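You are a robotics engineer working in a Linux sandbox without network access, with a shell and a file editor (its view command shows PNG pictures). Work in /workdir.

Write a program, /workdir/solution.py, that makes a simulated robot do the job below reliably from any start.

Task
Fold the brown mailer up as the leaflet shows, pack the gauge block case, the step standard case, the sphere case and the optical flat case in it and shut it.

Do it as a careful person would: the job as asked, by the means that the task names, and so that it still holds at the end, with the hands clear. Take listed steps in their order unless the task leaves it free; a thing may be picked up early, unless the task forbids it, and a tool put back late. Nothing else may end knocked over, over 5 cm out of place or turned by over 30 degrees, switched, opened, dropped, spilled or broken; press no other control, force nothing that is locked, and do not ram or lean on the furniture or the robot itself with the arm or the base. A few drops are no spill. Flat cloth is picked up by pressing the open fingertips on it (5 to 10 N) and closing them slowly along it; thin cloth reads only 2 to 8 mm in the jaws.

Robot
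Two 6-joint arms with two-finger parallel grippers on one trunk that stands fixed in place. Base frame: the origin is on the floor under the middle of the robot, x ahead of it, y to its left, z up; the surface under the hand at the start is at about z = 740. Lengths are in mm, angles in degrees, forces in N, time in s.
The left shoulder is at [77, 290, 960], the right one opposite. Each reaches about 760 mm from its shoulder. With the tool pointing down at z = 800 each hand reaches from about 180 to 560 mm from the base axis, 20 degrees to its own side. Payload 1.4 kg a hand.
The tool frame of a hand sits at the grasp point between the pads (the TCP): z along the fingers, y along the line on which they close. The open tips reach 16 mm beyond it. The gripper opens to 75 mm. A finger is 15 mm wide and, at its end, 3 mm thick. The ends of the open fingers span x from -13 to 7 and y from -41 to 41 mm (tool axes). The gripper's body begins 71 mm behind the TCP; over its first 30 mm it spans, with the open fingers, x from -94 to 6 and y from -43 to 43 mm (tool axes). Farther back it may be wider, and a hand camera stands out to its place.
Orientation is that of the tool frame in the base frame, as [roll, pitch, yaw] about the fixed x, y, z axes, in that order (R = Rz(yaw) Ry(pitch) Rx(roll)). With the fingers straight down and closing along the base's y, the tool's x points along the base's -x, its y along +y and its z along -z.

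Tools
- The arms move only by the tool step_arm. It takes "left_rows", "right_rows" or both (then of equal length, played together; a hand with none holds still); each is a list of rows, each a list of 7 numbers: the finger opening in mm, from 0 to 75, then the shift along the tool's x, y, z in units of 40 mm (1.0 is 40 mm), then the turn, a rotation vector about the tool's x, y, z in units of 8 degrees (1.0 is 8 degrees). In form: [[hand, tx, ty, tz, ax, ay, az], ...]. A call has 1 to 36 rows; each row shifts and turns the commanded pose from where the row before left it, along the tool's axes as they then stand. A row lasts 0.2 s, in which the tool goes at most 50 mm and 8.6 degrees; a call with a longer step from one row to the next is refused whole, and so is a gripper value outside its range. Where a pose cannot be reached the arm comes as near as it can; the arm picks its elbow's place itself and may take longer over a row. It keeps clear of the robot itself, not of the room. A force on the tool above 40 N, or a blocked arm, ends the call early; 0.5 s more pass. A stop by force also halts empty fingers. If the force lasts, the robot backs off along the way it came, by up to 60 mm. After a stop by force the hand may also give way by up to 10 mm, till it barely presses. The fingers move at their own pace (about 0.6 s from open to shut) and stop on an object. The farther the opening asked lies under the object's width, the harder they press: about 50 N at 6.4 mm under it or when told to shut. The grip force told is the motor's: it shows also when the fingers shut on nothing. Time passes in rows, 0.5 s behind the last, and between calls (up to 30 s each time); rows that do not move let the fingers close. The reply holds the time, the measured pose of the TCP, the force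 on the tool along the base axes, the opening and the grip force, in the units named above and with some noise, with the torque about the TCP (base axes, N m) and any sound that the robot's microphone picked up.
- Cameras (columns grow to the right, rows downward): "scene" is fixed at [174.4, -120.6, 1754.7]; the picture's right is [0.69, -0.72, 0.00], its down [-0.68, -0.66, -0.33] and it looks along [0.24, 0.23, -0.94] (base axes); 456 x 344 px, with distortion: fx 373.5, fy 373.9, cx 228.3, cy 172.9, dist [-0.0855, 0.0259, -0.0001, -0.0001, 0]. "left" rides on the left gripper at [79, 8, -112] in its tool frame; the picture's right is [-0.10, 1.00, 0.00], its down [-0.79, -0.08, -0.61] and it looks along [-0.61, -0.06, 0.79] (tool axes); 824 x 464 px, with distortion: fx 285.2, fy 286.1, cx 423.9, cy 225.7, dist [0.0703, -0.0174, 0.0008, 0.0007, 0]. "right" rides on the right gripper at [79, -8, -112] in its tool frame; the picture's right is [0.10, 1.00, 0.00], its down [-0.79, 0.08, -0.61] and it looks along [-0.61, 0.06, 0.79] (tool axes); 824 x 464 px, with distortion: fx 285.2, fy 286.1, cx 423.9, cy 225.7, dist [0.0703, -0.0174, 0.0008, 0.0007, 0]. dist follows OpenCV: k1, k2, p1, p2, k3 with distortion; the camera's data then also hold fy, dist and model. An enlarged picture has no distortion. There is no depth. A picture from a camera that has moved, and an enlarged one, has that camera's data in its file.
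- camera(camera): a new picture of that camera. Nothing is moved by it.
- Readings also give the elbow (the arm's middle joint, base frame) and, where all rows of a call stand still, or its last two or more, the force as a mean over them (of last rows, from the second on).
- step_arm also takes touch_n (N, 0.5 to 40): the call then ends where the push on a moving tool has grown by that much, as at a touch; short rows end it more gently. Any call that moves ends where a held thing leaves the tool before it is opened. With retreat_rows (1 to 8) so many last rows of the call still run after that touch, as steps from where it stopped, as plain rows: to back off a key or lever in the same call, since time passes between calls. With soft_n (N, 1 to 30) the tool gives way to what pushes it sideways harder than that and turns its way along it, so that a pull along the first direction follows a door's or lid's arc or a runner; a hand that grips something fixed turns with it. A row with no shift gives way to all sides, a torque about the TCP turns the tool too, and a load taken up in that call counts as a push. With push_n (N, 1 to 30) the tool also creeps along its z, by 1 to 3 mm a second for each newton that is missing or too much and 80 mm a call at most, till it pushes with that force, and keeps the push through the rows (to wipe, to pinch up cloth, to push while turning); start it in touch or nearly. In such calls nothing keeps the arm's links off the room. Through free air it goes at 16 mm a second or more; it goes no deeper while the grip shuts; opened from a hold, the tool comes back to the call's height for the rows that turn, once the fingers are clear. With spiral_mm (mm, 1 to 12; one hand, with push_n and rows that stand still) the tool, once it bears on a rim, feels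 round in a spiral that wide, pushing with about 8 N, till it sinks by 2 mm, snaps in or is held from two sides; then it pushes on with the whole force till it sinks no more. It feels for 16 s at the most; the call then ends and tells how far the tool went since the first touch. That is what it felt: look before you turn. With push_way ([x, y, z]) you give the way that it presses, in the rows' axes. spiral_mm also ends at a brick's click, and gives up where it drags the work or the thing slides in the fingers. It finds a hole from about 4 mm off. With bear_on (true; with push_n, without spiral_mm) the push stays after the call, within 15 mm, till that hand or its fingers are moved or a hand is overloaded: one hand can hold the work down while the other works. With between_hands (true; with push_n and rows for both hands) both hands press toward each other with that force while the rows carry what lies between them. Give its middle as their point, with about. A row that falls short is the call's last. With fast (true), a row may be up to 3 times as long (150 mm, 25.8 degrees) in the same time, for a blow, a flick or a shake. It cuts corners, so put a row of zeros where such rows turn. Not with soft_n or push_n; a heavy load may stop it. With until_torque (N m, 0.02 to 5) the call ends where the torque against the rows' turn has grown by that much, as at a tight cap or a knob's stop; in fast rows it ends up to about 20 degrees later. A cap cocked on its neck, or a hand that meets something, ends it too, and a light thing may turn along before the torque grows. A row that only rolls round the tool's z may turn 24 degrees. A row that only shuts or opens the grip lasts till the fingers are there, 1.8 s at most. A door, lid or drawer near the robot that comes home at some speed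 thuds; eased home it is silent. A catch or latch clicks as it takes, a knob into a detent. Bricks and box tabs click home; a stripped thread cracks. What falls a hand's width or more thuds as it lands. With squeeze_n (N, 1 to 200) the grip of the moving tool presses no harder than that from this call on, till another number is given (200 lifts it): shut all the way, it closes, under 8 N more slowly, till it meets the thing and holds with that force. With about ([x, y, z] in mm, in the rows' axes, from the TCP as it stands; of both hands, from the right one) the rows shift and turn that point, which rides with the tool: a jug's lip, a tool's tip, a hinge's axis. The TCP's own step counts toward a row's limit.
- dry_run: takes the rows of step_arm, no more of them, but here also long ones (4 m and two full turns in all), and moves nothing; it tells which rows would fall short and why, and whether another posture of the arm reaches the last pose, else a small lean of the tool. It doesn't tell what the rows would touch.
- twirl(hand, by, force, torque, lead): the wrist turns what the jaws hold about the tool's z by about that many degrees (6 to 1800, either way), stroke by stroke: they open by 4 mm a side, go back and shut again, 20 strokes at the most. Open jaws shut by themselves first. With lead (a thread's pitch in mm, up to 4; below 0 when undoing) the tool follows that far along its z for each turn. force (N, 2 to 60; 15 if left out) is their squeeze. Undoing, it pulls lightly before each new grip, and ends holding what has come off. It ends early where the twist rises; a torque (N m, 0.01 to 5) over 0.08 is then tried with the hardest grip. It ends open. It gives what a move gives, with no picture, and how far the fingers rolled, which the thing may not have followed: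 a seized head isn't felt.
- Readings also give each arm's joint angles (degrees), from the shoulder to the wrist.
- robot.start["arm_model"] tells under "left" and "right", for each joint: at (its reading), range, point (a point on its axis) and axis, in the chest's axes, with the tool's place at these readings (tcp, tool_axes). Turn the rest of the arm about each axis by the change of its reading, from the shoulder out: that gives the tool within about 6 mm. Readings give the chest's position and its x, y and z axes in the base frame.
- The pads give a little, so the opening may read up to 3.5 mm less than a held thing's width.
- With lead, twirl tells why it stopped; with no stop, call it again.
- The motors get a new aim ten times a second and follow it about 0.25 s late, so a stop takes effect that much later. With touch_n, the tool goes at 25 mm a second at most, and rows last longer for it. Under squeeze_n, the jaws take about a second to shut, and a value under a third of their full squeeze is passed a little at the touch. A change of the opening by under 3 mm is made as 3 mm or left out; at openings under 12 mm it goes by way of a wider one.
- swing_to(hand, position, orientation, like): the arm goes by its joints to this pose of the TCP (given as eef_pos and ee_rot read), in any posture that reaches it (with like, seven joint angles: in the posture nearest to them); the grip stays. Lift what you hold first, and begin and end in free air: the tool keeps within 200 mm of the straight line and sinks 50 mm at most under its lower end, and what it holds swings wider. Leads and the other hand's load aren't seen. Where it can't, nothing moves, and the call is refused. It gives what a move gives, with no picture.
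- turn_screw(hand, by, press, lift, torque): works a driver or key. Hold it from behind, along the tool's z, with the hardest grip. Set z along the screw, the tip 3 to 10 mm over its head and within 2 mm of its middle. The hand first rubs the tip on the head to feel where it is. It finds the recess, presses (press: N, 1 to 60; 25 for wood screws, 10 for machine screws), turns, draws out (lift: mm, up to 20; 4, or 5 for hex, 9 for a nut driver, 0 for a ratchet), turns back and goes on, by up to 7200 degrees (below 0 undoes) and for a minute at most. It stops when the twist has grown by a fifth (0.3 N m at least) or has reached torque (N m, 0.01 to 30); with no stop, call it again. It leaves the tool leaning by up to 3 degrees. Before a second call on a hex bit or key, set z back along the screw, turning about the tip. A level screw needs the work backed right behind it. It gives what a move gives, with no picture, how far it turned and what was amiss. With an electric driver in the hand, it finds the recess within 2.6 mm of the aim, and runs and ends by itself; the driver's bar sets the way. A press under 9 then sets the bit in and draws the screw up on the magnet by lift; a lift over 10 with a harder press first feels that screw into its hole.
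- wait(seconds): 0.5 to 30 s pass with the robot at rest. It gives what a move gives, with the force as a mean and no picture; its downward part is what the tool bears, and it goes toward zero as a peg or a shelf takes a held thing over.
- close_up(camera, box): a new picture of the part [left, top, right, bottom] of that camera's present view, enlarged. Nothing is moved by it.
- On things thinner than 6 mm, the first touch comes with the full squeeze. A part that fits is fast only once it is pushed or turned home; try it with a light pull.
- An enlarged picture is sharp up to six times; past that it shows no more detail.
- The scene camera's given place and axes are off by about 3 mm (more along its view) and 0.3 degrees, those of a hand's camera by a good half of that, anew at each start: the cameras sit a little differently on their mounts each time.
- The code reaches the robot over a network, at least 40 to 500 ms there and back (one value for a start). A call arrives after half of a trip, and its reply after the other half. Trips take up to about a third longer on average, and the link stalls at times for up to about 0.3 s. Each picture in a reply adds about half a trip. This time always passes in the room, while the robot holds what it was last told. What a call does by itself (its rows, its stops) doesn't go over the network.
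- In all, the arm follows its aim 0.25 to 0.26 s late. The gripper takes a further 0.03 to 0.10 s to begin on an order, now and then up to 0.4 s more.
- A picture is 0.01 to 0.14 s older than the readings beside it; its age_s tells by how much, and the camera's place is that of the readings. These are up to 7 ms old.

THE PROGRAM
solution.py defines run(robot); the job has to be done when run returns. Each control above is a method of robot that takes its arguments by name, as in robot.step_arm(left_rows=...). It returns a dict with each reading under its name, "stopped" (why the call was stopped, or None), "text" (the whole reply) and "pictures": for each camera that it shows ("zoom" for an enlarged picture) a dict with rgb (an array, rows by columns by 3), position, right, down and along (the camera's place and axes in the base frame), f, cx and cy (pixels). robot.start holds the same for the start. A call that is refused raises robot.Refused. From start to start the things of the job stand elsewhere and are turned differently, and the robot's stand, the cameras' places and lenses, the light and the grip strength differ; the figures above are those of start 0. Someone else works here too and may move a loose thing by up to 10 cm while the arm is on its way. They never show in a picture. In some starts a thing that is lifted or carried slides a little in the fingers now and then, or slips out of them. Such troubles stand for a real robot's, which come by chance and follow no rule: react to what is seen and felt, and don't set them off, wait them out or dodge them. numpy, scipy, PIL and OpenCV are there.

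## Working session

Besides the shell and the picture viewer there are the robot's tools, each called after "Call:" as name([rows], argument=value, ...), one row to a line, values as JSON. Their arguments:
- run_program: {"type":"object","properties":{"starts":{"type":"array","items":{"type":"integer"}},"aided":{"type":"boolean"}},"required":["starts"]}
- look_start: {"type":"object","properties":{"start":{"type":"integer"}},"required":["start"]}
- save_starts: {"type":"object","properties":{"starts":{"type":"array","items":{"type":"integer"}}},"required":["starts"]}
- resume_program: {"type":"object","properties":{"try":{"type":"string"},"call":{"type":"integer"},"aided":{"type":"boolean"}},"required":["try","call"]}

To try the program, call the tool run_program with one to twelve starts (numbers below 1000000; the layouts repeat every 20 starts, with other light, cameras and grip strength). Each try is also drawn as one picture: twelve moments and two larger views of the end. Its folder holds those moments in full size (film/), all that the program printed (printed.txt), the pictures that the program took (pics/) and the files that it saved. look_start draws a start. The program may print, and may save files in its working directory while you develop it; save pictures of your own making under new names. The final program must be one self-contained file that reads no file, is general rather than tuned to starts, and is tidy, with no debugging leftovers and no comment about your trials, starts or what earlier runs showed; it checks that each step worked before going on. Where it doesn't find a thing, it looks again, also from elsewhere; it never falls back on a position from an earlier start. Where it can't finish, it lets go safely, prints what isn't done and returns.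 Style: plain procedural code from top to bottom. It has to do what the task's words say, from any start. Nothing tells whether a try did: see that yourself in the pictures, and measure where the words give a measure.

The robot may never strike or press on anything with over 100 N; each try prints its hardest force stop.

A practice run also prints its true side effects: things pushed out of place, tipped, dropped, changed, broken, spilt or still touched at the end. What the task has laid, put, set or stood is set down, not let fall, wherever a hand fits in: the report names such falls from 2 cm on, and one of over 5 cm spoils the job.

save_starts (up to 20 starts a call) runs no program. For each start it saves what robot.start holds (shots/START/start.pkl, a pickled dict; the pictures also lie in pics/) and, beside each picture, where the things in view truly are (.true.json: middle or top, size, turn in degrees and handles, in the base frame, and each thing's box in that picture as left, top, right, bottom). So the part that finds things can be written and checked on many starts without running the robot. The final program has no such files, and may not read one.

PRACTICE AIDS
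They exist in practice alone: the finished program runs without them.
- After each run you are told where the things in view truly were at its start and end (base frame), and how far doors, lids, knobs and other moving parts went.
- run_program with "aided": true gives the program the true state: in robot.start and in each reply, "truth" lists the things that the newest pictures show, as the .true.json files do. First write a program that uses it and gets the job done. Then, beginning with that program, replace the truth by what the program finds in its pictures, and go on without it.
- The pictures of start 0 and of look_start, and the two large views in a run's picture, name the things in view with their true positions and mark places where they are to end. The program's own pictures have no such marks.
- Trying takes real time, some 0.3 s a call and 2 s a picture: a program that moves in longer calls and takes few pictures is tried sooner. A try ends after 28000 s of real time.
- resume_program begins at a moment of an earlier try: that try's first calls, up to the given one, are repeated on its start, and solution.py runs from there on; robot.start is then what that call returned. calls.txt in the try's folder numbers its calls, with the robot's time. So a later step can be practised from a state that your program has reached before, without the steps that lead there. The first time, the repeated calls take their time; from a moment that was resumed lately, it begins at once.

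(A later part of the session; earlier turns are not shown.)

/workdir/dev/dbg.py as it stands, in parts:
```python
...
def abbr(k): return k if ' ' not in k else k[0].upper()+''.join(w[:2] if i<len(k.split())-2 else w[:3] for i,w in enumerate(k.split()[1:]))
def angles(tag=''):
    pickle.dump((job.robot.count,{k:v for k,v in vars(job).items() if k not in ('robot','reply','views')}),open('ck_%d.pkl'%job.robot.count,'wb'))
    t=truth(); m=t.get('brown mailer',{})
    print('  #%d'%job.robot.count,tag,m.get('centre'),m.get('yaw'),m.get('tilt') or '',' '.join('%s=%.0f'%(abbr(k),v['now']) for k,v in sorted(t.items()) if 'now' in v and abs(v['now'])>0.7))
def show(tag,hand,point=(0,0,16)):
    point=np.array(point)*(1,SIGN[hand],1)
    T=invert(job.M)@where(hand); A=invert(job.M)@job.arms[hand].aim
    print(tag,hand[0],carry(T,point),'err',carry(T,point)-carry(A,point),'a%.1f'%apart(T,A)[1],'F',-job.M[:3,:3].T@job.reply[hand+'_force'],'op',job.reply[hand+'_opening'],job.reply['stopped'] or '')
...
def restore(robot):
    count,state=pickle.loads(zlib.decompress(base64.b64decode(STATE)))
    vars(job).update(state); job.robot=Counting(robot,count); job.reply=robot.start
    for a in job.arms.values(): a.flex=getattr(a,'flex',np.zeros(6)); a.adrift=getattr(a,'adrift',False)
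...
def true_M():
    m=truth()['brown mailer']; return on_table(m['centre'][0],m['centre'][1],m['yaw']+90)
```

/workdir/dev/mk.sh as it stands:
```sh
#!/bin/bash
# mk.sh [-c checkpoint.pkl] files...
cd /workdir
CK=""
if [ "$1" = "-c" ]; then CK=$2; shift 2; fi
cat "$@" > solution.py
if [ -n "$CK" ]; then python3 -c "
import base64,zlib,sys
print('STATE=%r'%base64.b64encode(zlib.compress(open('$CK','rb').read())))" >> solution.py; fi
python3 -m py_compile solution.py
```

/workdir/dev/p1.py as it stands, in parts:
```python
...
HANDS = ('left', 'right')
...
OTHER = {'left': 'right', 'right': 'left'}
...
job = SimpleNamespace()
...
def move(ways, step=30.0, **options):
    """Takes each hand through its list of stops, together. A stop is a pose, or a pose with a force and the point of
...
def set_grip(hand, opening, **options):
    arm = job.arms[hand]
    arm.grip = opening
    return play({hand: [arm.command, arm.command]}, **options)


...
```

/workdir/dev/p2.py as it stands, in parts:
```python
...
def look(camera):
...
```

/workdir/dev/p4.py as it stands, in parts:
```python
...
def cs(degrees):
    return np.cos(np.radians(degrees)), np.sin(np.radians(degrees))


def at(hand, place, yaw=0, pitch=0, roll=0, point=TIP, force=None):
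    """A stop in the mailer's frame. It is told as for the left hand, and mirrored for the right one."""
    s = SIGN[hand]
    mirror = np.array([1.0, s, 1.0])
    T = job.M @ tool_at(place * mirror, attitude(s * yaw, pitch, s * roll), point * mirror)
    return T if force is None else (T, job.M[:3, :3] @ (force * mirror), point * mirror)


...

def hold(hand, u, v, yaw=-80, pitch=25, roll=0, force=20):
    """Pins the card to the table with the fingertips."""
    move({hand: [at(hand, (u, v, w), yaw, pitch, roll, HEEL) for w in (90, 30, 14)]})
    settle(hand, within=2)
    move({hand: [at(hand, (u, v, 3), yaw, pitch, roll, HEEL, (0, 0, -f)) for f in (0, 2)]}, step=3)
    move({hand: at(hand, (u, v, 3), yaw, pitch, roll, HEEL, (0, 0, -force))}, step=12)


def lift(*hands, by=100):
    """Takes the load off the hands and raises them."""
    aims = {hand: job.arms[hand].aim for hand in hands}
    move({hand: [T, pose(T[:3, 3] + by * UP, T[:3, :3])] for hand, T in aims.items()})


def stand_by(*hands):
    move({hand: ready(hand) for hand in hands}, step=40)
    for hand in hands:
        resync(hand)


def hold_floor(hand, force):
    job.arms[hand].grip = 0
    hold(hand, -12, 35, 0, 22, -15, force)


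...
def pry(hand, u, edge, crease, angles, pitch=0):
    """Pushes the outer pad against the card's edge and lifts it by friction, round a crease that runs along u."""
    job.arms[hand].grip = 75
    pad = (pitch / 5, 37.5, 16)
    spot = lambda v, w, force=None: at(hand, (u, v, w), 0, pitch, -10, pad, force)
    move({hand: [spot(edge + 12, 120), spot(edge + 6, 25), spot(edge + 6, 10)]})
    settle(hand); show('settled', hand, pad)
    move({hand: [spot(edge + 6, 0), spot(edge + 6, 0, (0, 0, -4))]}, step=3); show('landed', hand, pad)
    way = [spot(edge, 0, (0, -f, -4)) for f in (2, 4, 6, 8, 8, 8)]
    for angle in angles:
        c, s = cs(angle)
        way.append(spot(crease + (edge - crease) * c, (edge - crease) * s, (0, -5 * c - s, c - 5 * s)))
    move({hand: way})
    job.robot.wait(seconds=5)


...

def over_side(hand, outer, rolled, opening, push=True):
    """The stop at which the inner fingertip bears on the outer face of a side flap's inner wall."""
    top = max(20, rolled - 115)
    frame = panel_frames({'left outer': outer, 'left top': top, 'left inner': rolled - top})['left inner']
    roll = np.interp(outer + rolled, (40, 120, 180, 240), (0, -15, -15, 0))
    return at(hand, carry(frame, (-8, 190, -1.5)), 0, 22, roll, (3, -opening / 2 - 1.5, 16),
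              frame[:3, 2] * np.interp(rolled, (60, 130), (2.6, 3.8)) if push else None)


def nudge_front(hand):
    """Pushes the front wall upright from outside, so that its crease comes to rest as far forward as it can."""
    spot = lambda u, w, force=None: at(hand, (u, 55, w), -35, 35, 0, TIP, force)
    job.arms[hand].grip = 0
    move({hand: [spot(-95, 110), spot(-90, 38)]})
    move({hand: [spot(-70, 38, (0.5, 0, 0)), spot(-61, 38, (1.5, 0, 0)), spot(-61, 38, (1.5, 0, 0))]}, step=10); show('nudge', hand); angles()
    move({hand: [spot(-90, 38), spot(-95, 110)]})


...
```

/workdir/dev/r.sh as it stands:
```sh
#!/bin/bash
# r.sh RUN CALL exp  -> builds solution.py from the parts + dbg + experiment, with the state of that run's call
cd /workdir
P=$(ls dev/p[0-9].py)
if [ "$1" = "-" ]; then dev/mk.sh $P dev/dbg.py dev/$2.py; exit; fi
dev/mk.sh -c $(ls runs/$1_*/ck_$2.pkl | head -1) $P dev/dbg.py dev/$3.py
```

```bash
cd /workdir
python3 - <<'EOF'
s=open('dev/p4.py').read()
a=s.index('def over_side('); b=s.index('def nudge_front(')
s=s[:a]+s[b:]
s+='''

def by_side(hand, v, w, roll, inward=0, down=0):
    """The stop at which the outer fingertip works on a side flap."""
    return at(hand, (-12, v, w), 0, 22, roll, (3, job.arms[hand].grip / 2, 16), (0, -inward, -down))


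def round_side(hand, angle, radius, roll, radial=0, along=0):
    c, s = cs(angle)
    return by_side(hand, 88.2 + radius * c, 1.5 + radius * s, roll, radial * c + along * s, radial * s - along * c)


def fold_side(hand):
    def go(*stops, step=8, **options):
        move({hand: list(stops)}, step=step, **options); show('', hand, (3, job.arms[hand].grip / 2, 16)); angles()

    pry(hand, -8, 208, 150, (5, 10, 15, 22, 30, 45, 60, 75, 90), 15)
    go(*[by_side(hand, *s) for s in ((185, 75, -10), (218, 60, -20), (215, 12, -25))], step=20)
    go(*[by_side(hand, *s) for s in ((190, 14, -25, 1.5), (168, 30, -25, 2), (149, 34, -25, 3), (150, 30, -10, 3, 1),
                                     (150, 19, -10, 4, 2))], step=10)
    go(by_side(hand, 135, 17, -10, 8, 3))
    job.robot.wait(seconds=3)
    go(*[by_side(hand, *s) for s in ((153, 14, -10), (152, 1, -10, 1, 2), (149, 1, -10, 5, 1))])
    go(*[round_side(hand, a, 60, roll, 5, 1.8) for a, roll in
         ((0, -10), (8, -12), (16, -16), (25, -22), (35, -30), (50, -42), (65, -50), (78, -55))], step=12)
    job.robot.wait(seconds=3)
    go(round_side(hand, 55, 62, -55), round_side(hand, 35, 72, -55), by_side(hand, 150, 20, -55), by_side(hand, 128, 20, -55), step=15)
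    go(*[round_side(hand, a, 45, -55, 0, 2.2) for a in (45, 60, 78)], step=12)
    for job.arms[hand].grip in (55, 38):
        go(round_side(hand, 76, 44, -50, 0, 2))
    go(by_side(hand, 89.7, 45, -45, 2))
    job.arms[hand].grip = 28
    go(*[by_side(hand, *s) for s in ((89.7, 45, -42, 2), (89.7, 38, -35, 2, 3), (89.7, 28, -20, 2, 6), (89.7, 16, 0, 2.5, 5))])
    job.arms[hand].grip = 0
    pinch = lambda down: [at(hand, (-10, 84.5, 17), 0, 22, 0, (3, 0, 16), (0, 0, -down))] * 5
    go(*pinch(0), squeeze_n=10)
    go(*pinch(0), squeeze_n=40)
    go(*pinch(0), squeeze_n=9)
    go(*pinch(18), squeeze_n=9)
    go(*pinch(0), squeeze_n=200)
    set_grip(hand, 30)
    lift(hand)
'''
open('dev/p4.py','w').write(s)
EOF
cat > dev/e24.py <<'EOF'
def run(robot):
    restore(robot)
    lift('right'); lift('left'); stand_by(*HANDS); look('scene')
    job.M=true_M()
    hold_floor('right',20); angles('held')
    fold_side('left')
    lift('right'); stand_by(*HANDS); look('scene'); angles('sides')
EOF
dev/r.sh 052 267 e24
```

```text
(no output)
```

Call:
resume_program(try="052_start0", call=267, aided=true)

```text
start 0: the program ran to its end; ended at 673 s after 37 calls; force stops 0; side effects: none; picture: runs/053_start0/film.png
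truly, at the start (base frame, mm): brown mailer middle [403.0, 18.0, 741.0], turned -92.0 degrees; gauge block case middle [297.0, 298.0, 750.0], turned -86.0 degrees; brown mailer inside top [407.0, 18.0, 743.0], turned -92.0 degrees; step standard case middle [411.0, 315.0, 749.0], turned 153.0 degrees; sphere case middle [566.0, -237.0, 752.0], turned 96.0 degrees; optical flat case middle [372.0, -298.0, 749.0], turned -82.0 degrees; brown mailer right front ear middle [317.0, -87.0, 741.0], turned to -0.0 degrees (shut 90.0, open 0.0); brown mailer right wall top middle [397.0, -132.0, 741.0], turned to 0.0 degrees (shut 90.0, open 0.0); brown mailer right inner wall middle [395.0, -163.0, 741.0], turned to 0.0 degrees (shut 90.0, open 0.0); brown mailer right outer wall middle [398.0, -99.0, 741.0], turned to -0.0 degrees (shut 90.0, open 0.0); brown mailer left front ear middle [326.0, 130.0, 741.0], turned to -0.0 degrees (shut 90.0, open 0.0); brown mailer front wall middle [321.0, 22.0, 741.0], turned to 0.0 degrees (shut 90.0, open 0.0); brown mailer left outer wall middle [408.0, 136.0, 741.0], turned to -0.0 degrees (shut 90.0, open 0.0); brown mailer left wall top middle [410.0, 168.0, 741.0], turned to 0.0 degrees (shut 90.0, open 0.0); brown mailer left inner wall middle [411.0, 200.0, 741.0], turned to 0.0 degrees (shut 90.0, open 0.0); brown mailer right back ear middle [480.0, -94.0, 741.0], turned to 0.0 degrees (shut 90.0, open 0.0)
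truly, at the end (base frame, mm): brown mailer middle [411.0, -10.0, 741.0], turned -98.0 degrees; gauge block case middle [297.0, 298.0, 750.0], turned -86.0 degrees; brown mailer inside top [415.0, -11.0, 743.0], turned -98.0 degrees; sphere case middle [566.0, -237.0, 752.0], turned 96.0 degrees; optical flat case middle [372.0, -298.0, 749.0], turned -82.0 degrees; brown mailer right lid wing middle [455.0, -116.0, 852.0], turned to 0.5 degrees (shut 90.0, open 0.0); brown mailer right wall top middle [399.0, -95.0, 800.0], turned to 84.1 degrees (shut 90.0, open 0.0); brown mailer right outer wall middle [399.0, -98.0, 771.0], turned to 89.6 degrees (shut 90.0, open 0.0); brown mailer right front ear middle [368.0, -90.0, 770.0], turned to 89.5 degrees (shut 90.0, open 0.0); brown mailer left front ear middle [392.0, 82.0, 770.0], turned to 81.2 degrees (shut 90.0, open 0.0); brown mailer left inner wall middle [436.0, 169.0, 742.0], turned to 0.7 degrees (shut 90.0, open 0.0); brown mailer right inner wall middle [400.0, -91.0, 772.0], turned to 95.6 degrees (shut 90.0, open 0.0); brown mailer left wall top middle [432.0, 138.0, 742.0], turned to 0.5 degrees (shut 90.0, open 0.0); brown mailer left lid wing middle [479.0, 79.0, 853.0], turned to 8.1 degrees (shut 90.0, open 0.0); brown mailer left outer wall middle [427.0, 106.0, 742.0], turned to 0.0 degrees (shut 90.0, open 0.0); brown mailer left back ear middle [453.0, 70.0, 770.0], turned to 87.5 degrees (shut 90.0, open 0.0)
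truly, parts that move: brown mailer right front ear turns from 90 (shut) to 0 (open) degrees: -0 at the start, -0 to 89.5 on the way, 89.5 at the end; brown mailer right wall top turns from 90 (shut) to 0 (open) degrees: 0 at the start, 0 to 84.3 on the way, 84.1 at the end; brown mailer right inner wall turns from 90 (shut) to 0 (open) degrees: 0 at the start, 0 to 111.2 on the way, 95.6 at the end; brown mailer right outer wall turns from 90 (shut) to 0 (open) degrees: -0 at the start, -0 to 90 on the way, 89.6 at the end; brown mailer left front ear turns from 90 (shut) to 0 (open) degrees: -0 at the start, -0 to 97.5 on the way, 81.2 at the end; brown mailer front wall turns from 90 (shut) to 0 (open) degrees: 0 at the start, 0 to 88 on the way, 87.7 at the end; brown mailer left outer wall turns from 90 (shut) to 0 (open) degrees: -0 at the start, -0 to 0.3 on the way, 0 at the end; brown mailer left wall top turns from 90 (shut) to 0 (open) degrees: 0 at the start, -0.1 to 0.6 on the way, 0.5 at the end
 [  3.4 -23.1   4.1] a4.6 F [ 1.6 -1.6 -0.8] op 75.0 
  #286  [410.0, -12.0, 741.0] -98.0  back=89 front=88 Lbaear=88 Lfrear=88 Rfrear=90 Rinn=96 Rout=90 Rtop=84
 l [-27.  100.6  47. ] err [-15.   -0.1 -13.2] a3.6 F [-1.   0.5  1. ] op 75.0 
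  #287  [411.0, -12.0, 741.0] -98.0  back=89 front=88 Lbaear=88 Lfrear=88 Lwin=8 Rfrear=90 Rinn=96 Rout=90 Rtop=84
 l [-13.8 129.4  20. ] err [-1.8  1.4 -0. ] a0.5 F [ 1.   0.5 -0.4] op 75.0 
  #289  [411.0, -12.0, 741.0] -98.0  back=89 front=88 Lbaear=88 Lfrear=88 Rfrear=90 Rinn=96 Rout=90 Rtop=84
 l [-12.8  91.9  51. ] err [-0.8 -5.7  5.5] a2.3 F [0.5 0.2 0.6] op 75.0 
  #290  [411.0, -12.0, 741.0] -98.0  back=89 front=88 Lbaear=88 Lfrear=88 Lwin=8 Rfrear=90 Rinn=96 Rout=90 Rtop=84
 l [-11.1  92.8  49.7] err [ 0.9 -6.   5.5] a2.1 F [ 0.2 -0.1  0.3] op 55.0 
  #291  [411.0, -12.0, 741.0] -98.0  back=89 front=88 Lbaear=88 Lfrear=88 Lwin=8 Rfrear=90 Rinn=96 Rout=90 Rtop=84
 l [-10.8  92.1  50.7] err [ 1.2 -6.8  6.5] a2.2 F [-0.7  0.4 -0.2] op 38.1 
  #292  [411.0, -12.0, 741.0] -98.0  back=89 front=88 Lbaear=88 Lfrear=88 Lwin=8 Rfrear=90 Rinn=96 Rout=90 Rtop=84
 l [-12.   84.   49.6] err [-0.  -5.7  4.6] a1.9 F [-0.8  0.4  0.7] op 38.1 
  #293  [411.0, -12.0, 741.0] -98.0  back=89 front=88 Lbaear=88 Lfrear=89 Lwin=8 Rfrear=90 Rinn=96 Rout=90 Rtop=84
 l [-9.7 81.4 12. ] err [ 2.3 -8.3 -4. ] a2.2 F [ 0.6 -2.3 -1.9] op 28.2 
  #294  [411.0, -12.0, 741.0] -98.0  back=89 front=88 Lbaear=88 Lfrear=98 Rfrear=90 Rinn=96 Rout=90 Rtop=84
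 l [-6.7 83.6 15.8] err [ 3.3 -0.9 -1.2] a0.9 F [-0.8 -1.1  0.2] op 2.2 
  #295  [410.0, -12.0, 741.0] -98.0  back=89 front=86 Lbaear=88 Lfrear=82 Rfrear=89 Rinn=96 Rout=90 Rtop=84
 l [-6.5 83.9 16. ] err [ 3.5 -0.6 -1. ] a0.9 F [-0.2 -0.2 -0.7] op 2.2 
  #296  [410.0, -12.0, 741.0] -98.0  back=89 front=86 Lbaear=88 Lfrear=81 Rfrear=89 Rinn=96 Rout=90 Rtop=84
 l [-6.4 84.  15.9] err [ 3.6 -0.5 -1.1] a0.9 F [-0.6  0.7  0.6] op 2.6 
  #297  [411.0, -12.0, 741.0] -98.0  back=89 front=86 Lbaear=88 Lfrear=81 Rfrear=89 Rinn=96 Rout=90 Rtop=84
 l [-7.  82.9 17.2] err [ 3.  -1.6  0.2] a1.0 F [ -1.1   0.8 -17.2] op 2.6 
  #298  [410.0, -12.0, 741.0] -98.0  back=89 front=87 Lbaear=88 Lfrear=81 Rfrear=90 Rinn=96 Rout=90 Rtop=84
 l [-5.6 84.2 15.8] err [ 4.4 -0.3 -1.2] a1.0 F [ 0.1  1.4 -0.6] op 2.2 
  #299  [410.0, -12.0, 741.0] -98.0  back=89 front=87 Lbaear=88 Lfrear=81 Rfrear=89 Rinn=96 Rout=90 Rtop=84
  #304 sides [411.0, -10.0, 741.0] -98.0  Lbaear=88 Lfrear=81 Lwin=8 Rfrear=90 Rinn=96 Rout=90 Rtop=84
```

```bash
cd /workdir; head -16 runs/053_start0/printed.txt
```

```text
  #276 held [397.0, -1.0, 741.0] -88.0  back=88 front=88 Lbaear=88 Lfrear=90 lid=-1 Rfrear=90 Rinn=96 Rout=90 Rtop=84
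settled l [ -8.5 214.7   9.8] err [-0.5  0.7 -0.2] a0.3 F [ 1.9  0.1 -0.1] op 75.0 
landed l [ -6.1 213.4   2. ] err [ 1.9 -0.6  2. ] a0.4 F [-0.2  0.3 -6.4] op 74.8 
 l [-12.8 214.7  11.5] err [-0.8 -0.3 -0.5] a0.2 F [ 0.2 -0.4 -0.2] op 75.0 
  #282  [410.0, -12.0, 741.0] -98.0  back=89 front=88 Lfrear=90 lid=-1 Rfrear=90 Rinn=96 Rout=90 Rtop=84
 l [ -8.2 128.3  20.6] err [  3.8 -21.7   1.6] a4.6 F [-0.2 -0.8  0.1] op 75.0 
  #283  [410.0, -12.0, 741.0] -98.0  back=89 front=88 Lbaear=88 Lfrear=90 Rfrear=90 Rinn=96 Rout=90 Rtop=84
 l [-6.8 88.8 23.7] err [  5.2 -46.2   6.7] a9.7 F [ 1.2 -1.1  0. ] op 75.0 
  #284  [410.0, -12.0, 741.0] -98.0  back=89 front=88 Lbaear=88 Lfrear=90 Lwin=8 Rfrear=90 Rinn=96 Rout=90 Rtop=84
 l [ -8.6 125.9   5.1] err [  3.4 -23.1   4.1] a4.6 F [ 1.6 -1.6 -0.8] op 75.0 
  #286  [410.0, -12.0, 741.0] -98.0  back=89 front=88 Lbaear=88 Lfrear=88 Rfrear=90 Rinn=96 Rout=90 Rtop=84
 l [-27.  100.6  47. ] err [-15.   -0.1 -13.2] a3.6 F [-1.   0.5  1. ] op 75.0 
  #287  [411.0, -12.0, 741.0] -98.0  back=89 front=88 Lbaear=88 Lfrear=88 Lwin=8 Rfrear=90 Rinn=96 Rout=90 Rtop=84
 l [-13.8 129.4  20. ] err [-1.8  1.4 -0. ] a0.5 F [ 1.   0.5 -0.4] op 75.0 
  #289  [411.0, -12.0, 741.0] -98.0  back=89 front=88 Lbaear=88 Lfrear=88 Rfrear=90 Rinn=96 Rout=90 Rtop=84
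 l [-12.8  91.9  51. ] err [-0.8 -5.7  5.5] a2.3 F [0.5 0.2 0.6] op 75.0 
```

```bash
cd /workdir
python3 - <<'EOF'
s=open('dev/p4.py').read()
s=s.replace('''def hold(hand, u, v, yaw=-80, pitch=25, roll=0, force=20):''','''def hold(hand, u, v, yaw=-80, pitch=25, roll=0, force=20, brace=0):''')
s=s.replace('''HEEL, (0, 0, -force))}, step=12)''','''HEEL, (0, -brace, -force))}, step=12)''')
s=s.replace('''def hold_floor(hand, force):
    job.arms[hand].grip = 0
    hold(hand, -12, 35, 0, 22, -15, force)''','''def hold_floor(hand, force, brace=0):
    job.arms[hand].grip = 0
    hold(hand, -14, 33, 0, 27, -15, force, brace)''')
s=s.replace('''spot = lambda v, w, force=None: at(hand, (u, v, w), 0, pitch, -10, pad, force)''','''spot = lambda v, w, force=None: at(hand, (u, v, w), 0, pitch * (1 + min(w, 40) / 50), -10, pad, force)''')
s=s.replace("(-12, v, w), 0, 22, roll","(-12, v, w), 0, 27, roll").replace("(-10, 84.5, 17), 0, 22, 0","(-10, 84.5, 17), 0, 27, 0")
s=s.replace("move({hand: list(stops)}, step=step, **options); show('', hand, (3, job.arms[hand].grip / 2, 16)); angles()","move({hand: list(stops)}, step=step, **options); show('', hand, (3, job.arms[hand].grip / 2, 16)); angles(only=hand)")
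open('dev/p4.py','w').write(s)
s=open('dev/dbg.py').read()
s=s.replace("def angles(tag=''):","def angles(tag='',only=None):").replace("if 'now' in v and abs(v['now'])>0.7))","if 'now' in v and abs(v['now'])>0.7 and not (only and k.startswith(OTHER[only]))))")
open('dev/dbg.py','w').write(s)
EOF
sed -i "s/hold_floor('right',20)/hold_floor('right',20,3.5)/" dev/e24.py; dev/r.sh 052 267 e24
```

```text
(no output)
```

Call:
resume_program(try="052_start0", call=267, aided=true)

```text
start 0: the program ran to its end; ended at 673 s after 37 calls; force stops 0; side effects: none; picture: runs/054_start0/film.png
truly, at the start (base frame, mm): brown mailer middle [403.0, 18.0, 741.0], turned -92.0 degrees; gauge block case middle [297.0, 298.0, 750.0], turned -86.0 degrees; brown mailer inside top [407.0, 18.0, 743.0], turned -92.0 degrees; step standard case middle [411.0, 315.0, 749.0], turned 153.0 degrees; sphere case middle [566.0, -237.0, 752.0], turned 96.0 degrees; optical flat case middle [372.0, -298.0, 749.0], turned -82.0 degrees; brown mailer right front ear middle [317.0, -87.0, 741.0], turned to -0.0 degrees (shut 90.0, open 0.0); brown mailer right wall top middle [397.0, -132.0, 741.0], turned to 0.0 degrees (shut 90.0, open 0.0); brown mailer right inner wall middle [395.0, -163.0, 741.0], turned to 0.0 degrees (shut 90.0, open 0.0); brown mailer right outer wall middle [398.0, -99.0, 741.0], turned to -0.0 degrees (shut 90.0, open 0.0); brown mailer left front ear middle [326.0, 130.0, 741.0], turned to -0.0 degrees (shut 90.0, open 0.0); brown mailer front wall middle [321.0, 22.0, 741.0], turned to 0.0 degrees (shut 90.0, open 0.0); brown mailer left outer wall middle [408.0, 136.0, 741.0], turned to -0.0 degrees (shut 90.0, open 0.0);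 brown mailer left wall top middle [410.0, 168.0, 741.0], turned to 0.0 degrees (shut 90.0, open 0.0); brown mailer left inner wall middle [411.0, 200.0, 741.0], turned to 0.0 degrees (shut 90.0, open 0.0); brown mailer right back ear middle [480.0, -94.0, 741.0], turned to 0.0 degrees (shut 90.0, open 0.0)
truly, at the end (base frame, mm): brown mailer middle [398.0, 0.0, 741.0], turned -88.0 degrees; gauge block case middle [297.0, 298.0, 750.0], turned -86.0 degrees; brown mailer inside top [402.0, 1.0, 743.0], turned -88.0 degrees; sphere case middle [566.0, -237.0, 752.0], turned 96.0 degrees; optical flat case middle [372.0, -298.0, 749.0], turned -82.0 degrees; brown mailer left inner wall middle [392.0, 162.0, 771.0], turned to 54.9 degrees (shut 90.0, open 0.0); brown mailer left lid wing middle [453.0, 100.0, 852.0], turned to 1.2 degrees (shut 90.0, open 0.0); brown mailer left front ear middle [355.0, 103.0, 769.0], turned to 38.1 degrees (shut 90.0, open 0.0); brown mailer right lid wing middle [459.0, -96.0, 852.0], turned to 0.5 degrees (shut 90.0, open 0.0); brown mailer left wall top middle [393.0, 150.0, 743.0], turned to 16.8 degrees (shut 90.0, open 0.0); brown mailer right wall top middle [401.0, -85.0, 800.0], turned to 84.1 degrees (shut 90.0, open 0.0); brown mailer left outer wall middle [394.0, 118.0, 742.0], turned to 0.0 degrees (shut 90.0, open 0.0); brown mailer right outer wall middle [401.0, -88.0, 771.0], turned to 89.5 degrees (shut 90.0, open 0.0); brown mailer left back ear middle [426.0, 88.0, 770.0], turned to 86.0 degrees (shut 90.0, open 0.0); brown mailer right inner wall middle [400.0, -81.0, 772.0], turned to 95.3 degrees (shut 90.0, open 0.0); brown mailer right back ear middle [432.0, -84.0, 770.0], turned to 89.5 degrees (shut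 90.0, open 0.0)
truly, parts that move: brown mailer right front ear turns from 90 (shut) to 0 (open) degrees: -0 at the start, -0 to 89.5 on the way, 89.5 at the end; brown mailer right wall top turns from 90 (shut) to 0 (open) degrees: 0 at the start, 0 to 84.3 on the way, 84.1 at the end; brown mailer right inner wall turns from 90 (shut) to 0 (open) degrees: 0 at the start, 0 to 96.1 on the way, 95.3 at the end; brown mailer right outer wall turns from 90 (shut) to 0 (open) degrees: -0 at the start, -0 to 89.6 on the way, 89.5 at the end; brown mailer left front ear turns from 90 (shut) to 0 (open) degrees: -0 at the start, -0 to 90.2 on the way, 38.1 at the end; brown mailer front wall turns from 90 (shut) to 0 (open) degrees: 0 at the start, 0 to 91 on the way, 90.3 at the end; brown mailer left outer wall turns from 90 (shut) to 0 (open) degrees: -0 at the start, -0.1 to 0.9 on the way, 0 at the end; brown mailer left wall top turns from 90 (shut) to 0 (open) degrees: 0 at the start, -0.1 to 44.5 on the way, 16.8 at the end
 Lfrear=90 Linn=19 Ltop=9
 l [-11.2 156.4  20.9] err [0.8 6.4 1.9] a1.4 F [ 0.3 -4.5 -3.4] op 75.0 
  #283  [397.0, -1.0, 741.0] -88.0  front=88 Lbaear=88 Lfrear=89 Linn=53 Ltop=30
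 l [-11.4 109.6  19.7] err [  0.6 -25.4   2.7] a4.9 F [ 2.1 -2.3 -3.4] op 74.8 
  #284  [397.0, -1.0, 741.0] -88.0  back=88 front=88 Lbaear=88 Lfrear=89 Linn=113
 l [ -3.3 130.5  10.1] err [  8.7 -18.5   9.1] a4.6 F [ 0.5 -3.2 -3.4] op 74.8 
  #286  [397.0, -1.0, 741.0] -88.0  front=88 Lbaear=88 Lfrear=89 Linn=133 Ltop=44
 l [-27.  100.4  47.7] err [-15.   -0.3 -12.5] a3.5 F [-0.6  0.5 -1.7] op 74.6 
  #287  [397.0, 0.0, 741.0] -88.0  back=88 front=88 Lbaear=88 Lfrear=89 Linn=77 Lwin=1
 l [-13.5 128.2  21.1] err [-1.5  0.2  1.1] a0.1 F [ 1.3 -0.1 -1.8] op 74.6 
  #289  [397.0, 0.0, 741.0] -88.0  front=88 Lbaear=88 Lfrear=89 Linn=32 Ltop=8
 l [-12.1  91.2  52.1] err [-0.1 -6.3  6.6] a2.1 F [0.2 0.9 1.3] op 74.6 
  #290  [397.0, 0.0, 741.0] -88.0  back=88 front=88 Lbaear=88 Lfrear=89 Lwin=1
 l [-11.3  91.4  50.8] err [ 0.7 -7.5  6.6] a2.2 F [0.2 0.3 1.8] op 54.6 
  #291  [397.0, 0.0, 741.0] -88.0  back=88 front=88 Lbaear=88 Lfrear=89 Lwin=1
 l [-11.   91.7  51.9] err [ 1.  -7.1  7.8] a2.0 F [-0.7  0.3 -0.4] op 37.6 
  #292  [397.0, 0.0, 741.0] -88.0  back=88 front=88 Lbaear=88 Lfrear=89 Lwin=1
 l [-12.   83.1  50. ] err [ 0.  -6.6  5. ] a1.9 F [ 0.4 -0.2  0.9] op 37.6 
  #293  [397.0, 0.0, 741.0] -88.0  back=88 front=88 Lbaear=88 Lfrear=90 Lwin=1
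 l [-11.6  76.4  11.3] err [  0.4 -13.3  -4.7] a3.2 F [ 0.1 -2.  -0.3] op 27.5 
  #294  [397.0, 0.0, 741.0] -88.0  back=88 front=91 Lbaear=87 Lfrear=52 Ltop=17
 l [-9.  82.1 15.7] err [ 1.  -2.4 -1.3] a0.8 F [-0.7  0.8  0.4] op 1.1 
  #295  [397.0, 0.0, 741.0] -88.0  front=91 Lbaear=86 Lfrear=58 Linn=55 Ltop=17
 l [-9.  82.2 15.7] err [ 1.  -2.3 -1.3] a0.8 F [-0.7  0.5 -0.9] op 1.1 
  #296  [397.0, 0.0, 741.0] -88.0  front=91 Lbaear=86 Lfrear=58 Linn=55 Ltop=17
 l [-9.  82.2 15.7] err [ 1.  -2.3 -1.3] a0.8 F [-0.6  1.1 -0.1] op 1.1 
  #297  [397.0, 0.0, 741.0] -88.0  front=91 Lbaear=86 Lfrear=58 Linn=55 Ltop=17
 l [-19.5  89.5   6.1] err [ -9.5   5.  -10.9] a1.9 F [ -0.5   0.6 -13.3] op 0.0 
  #298  [397.0, 0.0, 741.0] -88.0  front=90 Lbaear=86 Lfrear=13 Linn=55 Ltop=17
 l [-10.6  87.   13.2] err [-0.6  2.5 -3.8] a0.4 F [-0.4  0.3  0.8] op 0.0 
  #299  [397.0, 0.0, 741.0] -88.0  front=90 Lbaear=86 Lfrear=38 Linn=55 Ltop=17
  #304 sides [398.0, 0.0, 741.0] -88.0  Lbaear=86 Lfrear=38 Linn=55 Ltop=17 Lwin=1 Rfrear=90 Rinn=95 Rout=90 Rtop=84
```

```bash
cd /workdir; head -14 runs/054_start0/printed.txt
```

```text
  #276 held [397.0, -1.0, 741.0] -88.0  back=88 front=88 Lbaear=88 Lfrear=90 lid=-1 Rbaear=90 Rfrear=90 Rinn=96 Rout=90 Rtop=84
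settled l [ -8.5 214.1   9.6] err [-0.5  0.1 -0.4] a0.2 F [ 0.8 -0.9  0. ] op 74.6 
landed l [ -7.5 214.4   1.6] err [0.5 0.4 1.6] a0.2 F [ 0.4  0.4 -6.2] op 74.6 
 l [-13.2 215.1  11.5] err [-1.2  0.1 -0.5] a0.3 F [-0.3  0.  -0.9] op 74.6 
  #282  [397.0, -1.0, 741.0] -88.0  back=88 front=88 Lfrear=90 Linn=19 Ltop=9
 l [-11.2 156.4  20.9] err [0.8 6.4 1.9] a1.4 F [ 0.3 -4.5 -3.4] op 75.0 
  #283  [397.0, -1.0, 741.0] -88.0  front=88 Lbaear=88 Lfrear=89 Linn=53 Ltop=30
 l [-11.4 109.6  19.7] err [  0.6 -25.4   2.7] a4.9 F [ 2.1 -2.3 -3.4] op 74.8 
  #284  [397.0, -1.0, 741.0] -88.0  back=88 front=88 Lbaear=88 Lfrear=89 Linn=113
 l [ -3.3 130.5  10.1] err [  8.7 -18.5   9.1] a4.6 F [ 0.5 -3.2 -3.4] op 74.8 
  #286  [397.0, -1.0, 741.0] -88.0  front=88 Lbaear=88 Lfrear=89 Linn=133 Ltop=44
 l [-27.  100.4  47.7] err [-15.   -0.3 -12.5] a3.5 F [-0.6  0.5 -1.7] op 74.6 
  #287  [397.0, 0.0, 741.0] -88.0  back=88 front=88 Lbaear=88 Lfrear=89 Linn=77 Lwin=1
 l [-13.5 128.2  21.1] err [-1.5  0.2  1.1] a0.1 F [ 1.3 -0.1 -1.8] op 74.6 
```

```bash
cd /workdir; ls; ls dev; wc -l dev/p*.py dev/dbg.py dev/geo.py
```

```text
__pycache__
dev
pics
runs
shots
solution.py
start0
calib1.py
calib2.py
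calib3.py
calib_fit.pkl
card.py
colors.py
dbg.py
e1.py
e10.py
e11.py
e12.py
e13.py
e14.py
e15.py
e16.py
e17.py
e18.py
e19.py
e2.py
e20.py
e21.py
e22.py
e23.py
e23_ok.py
e24.py
e3.py
e4.py
e5.py
e6.py
e7.py
e7b.py
e8.py
e9.py
geo.py
gripview.py
kin.py
lib0.py
mk.sh
mosaic.py
off.py
p1.py
p2.py
p4.py
r.sh
tile.py
  292 dev/p1.py
  282 dev/p2.py
  219 dev/p4.py
   52 dev/dbg.py
   67 dev/geo.py
  912 total
```

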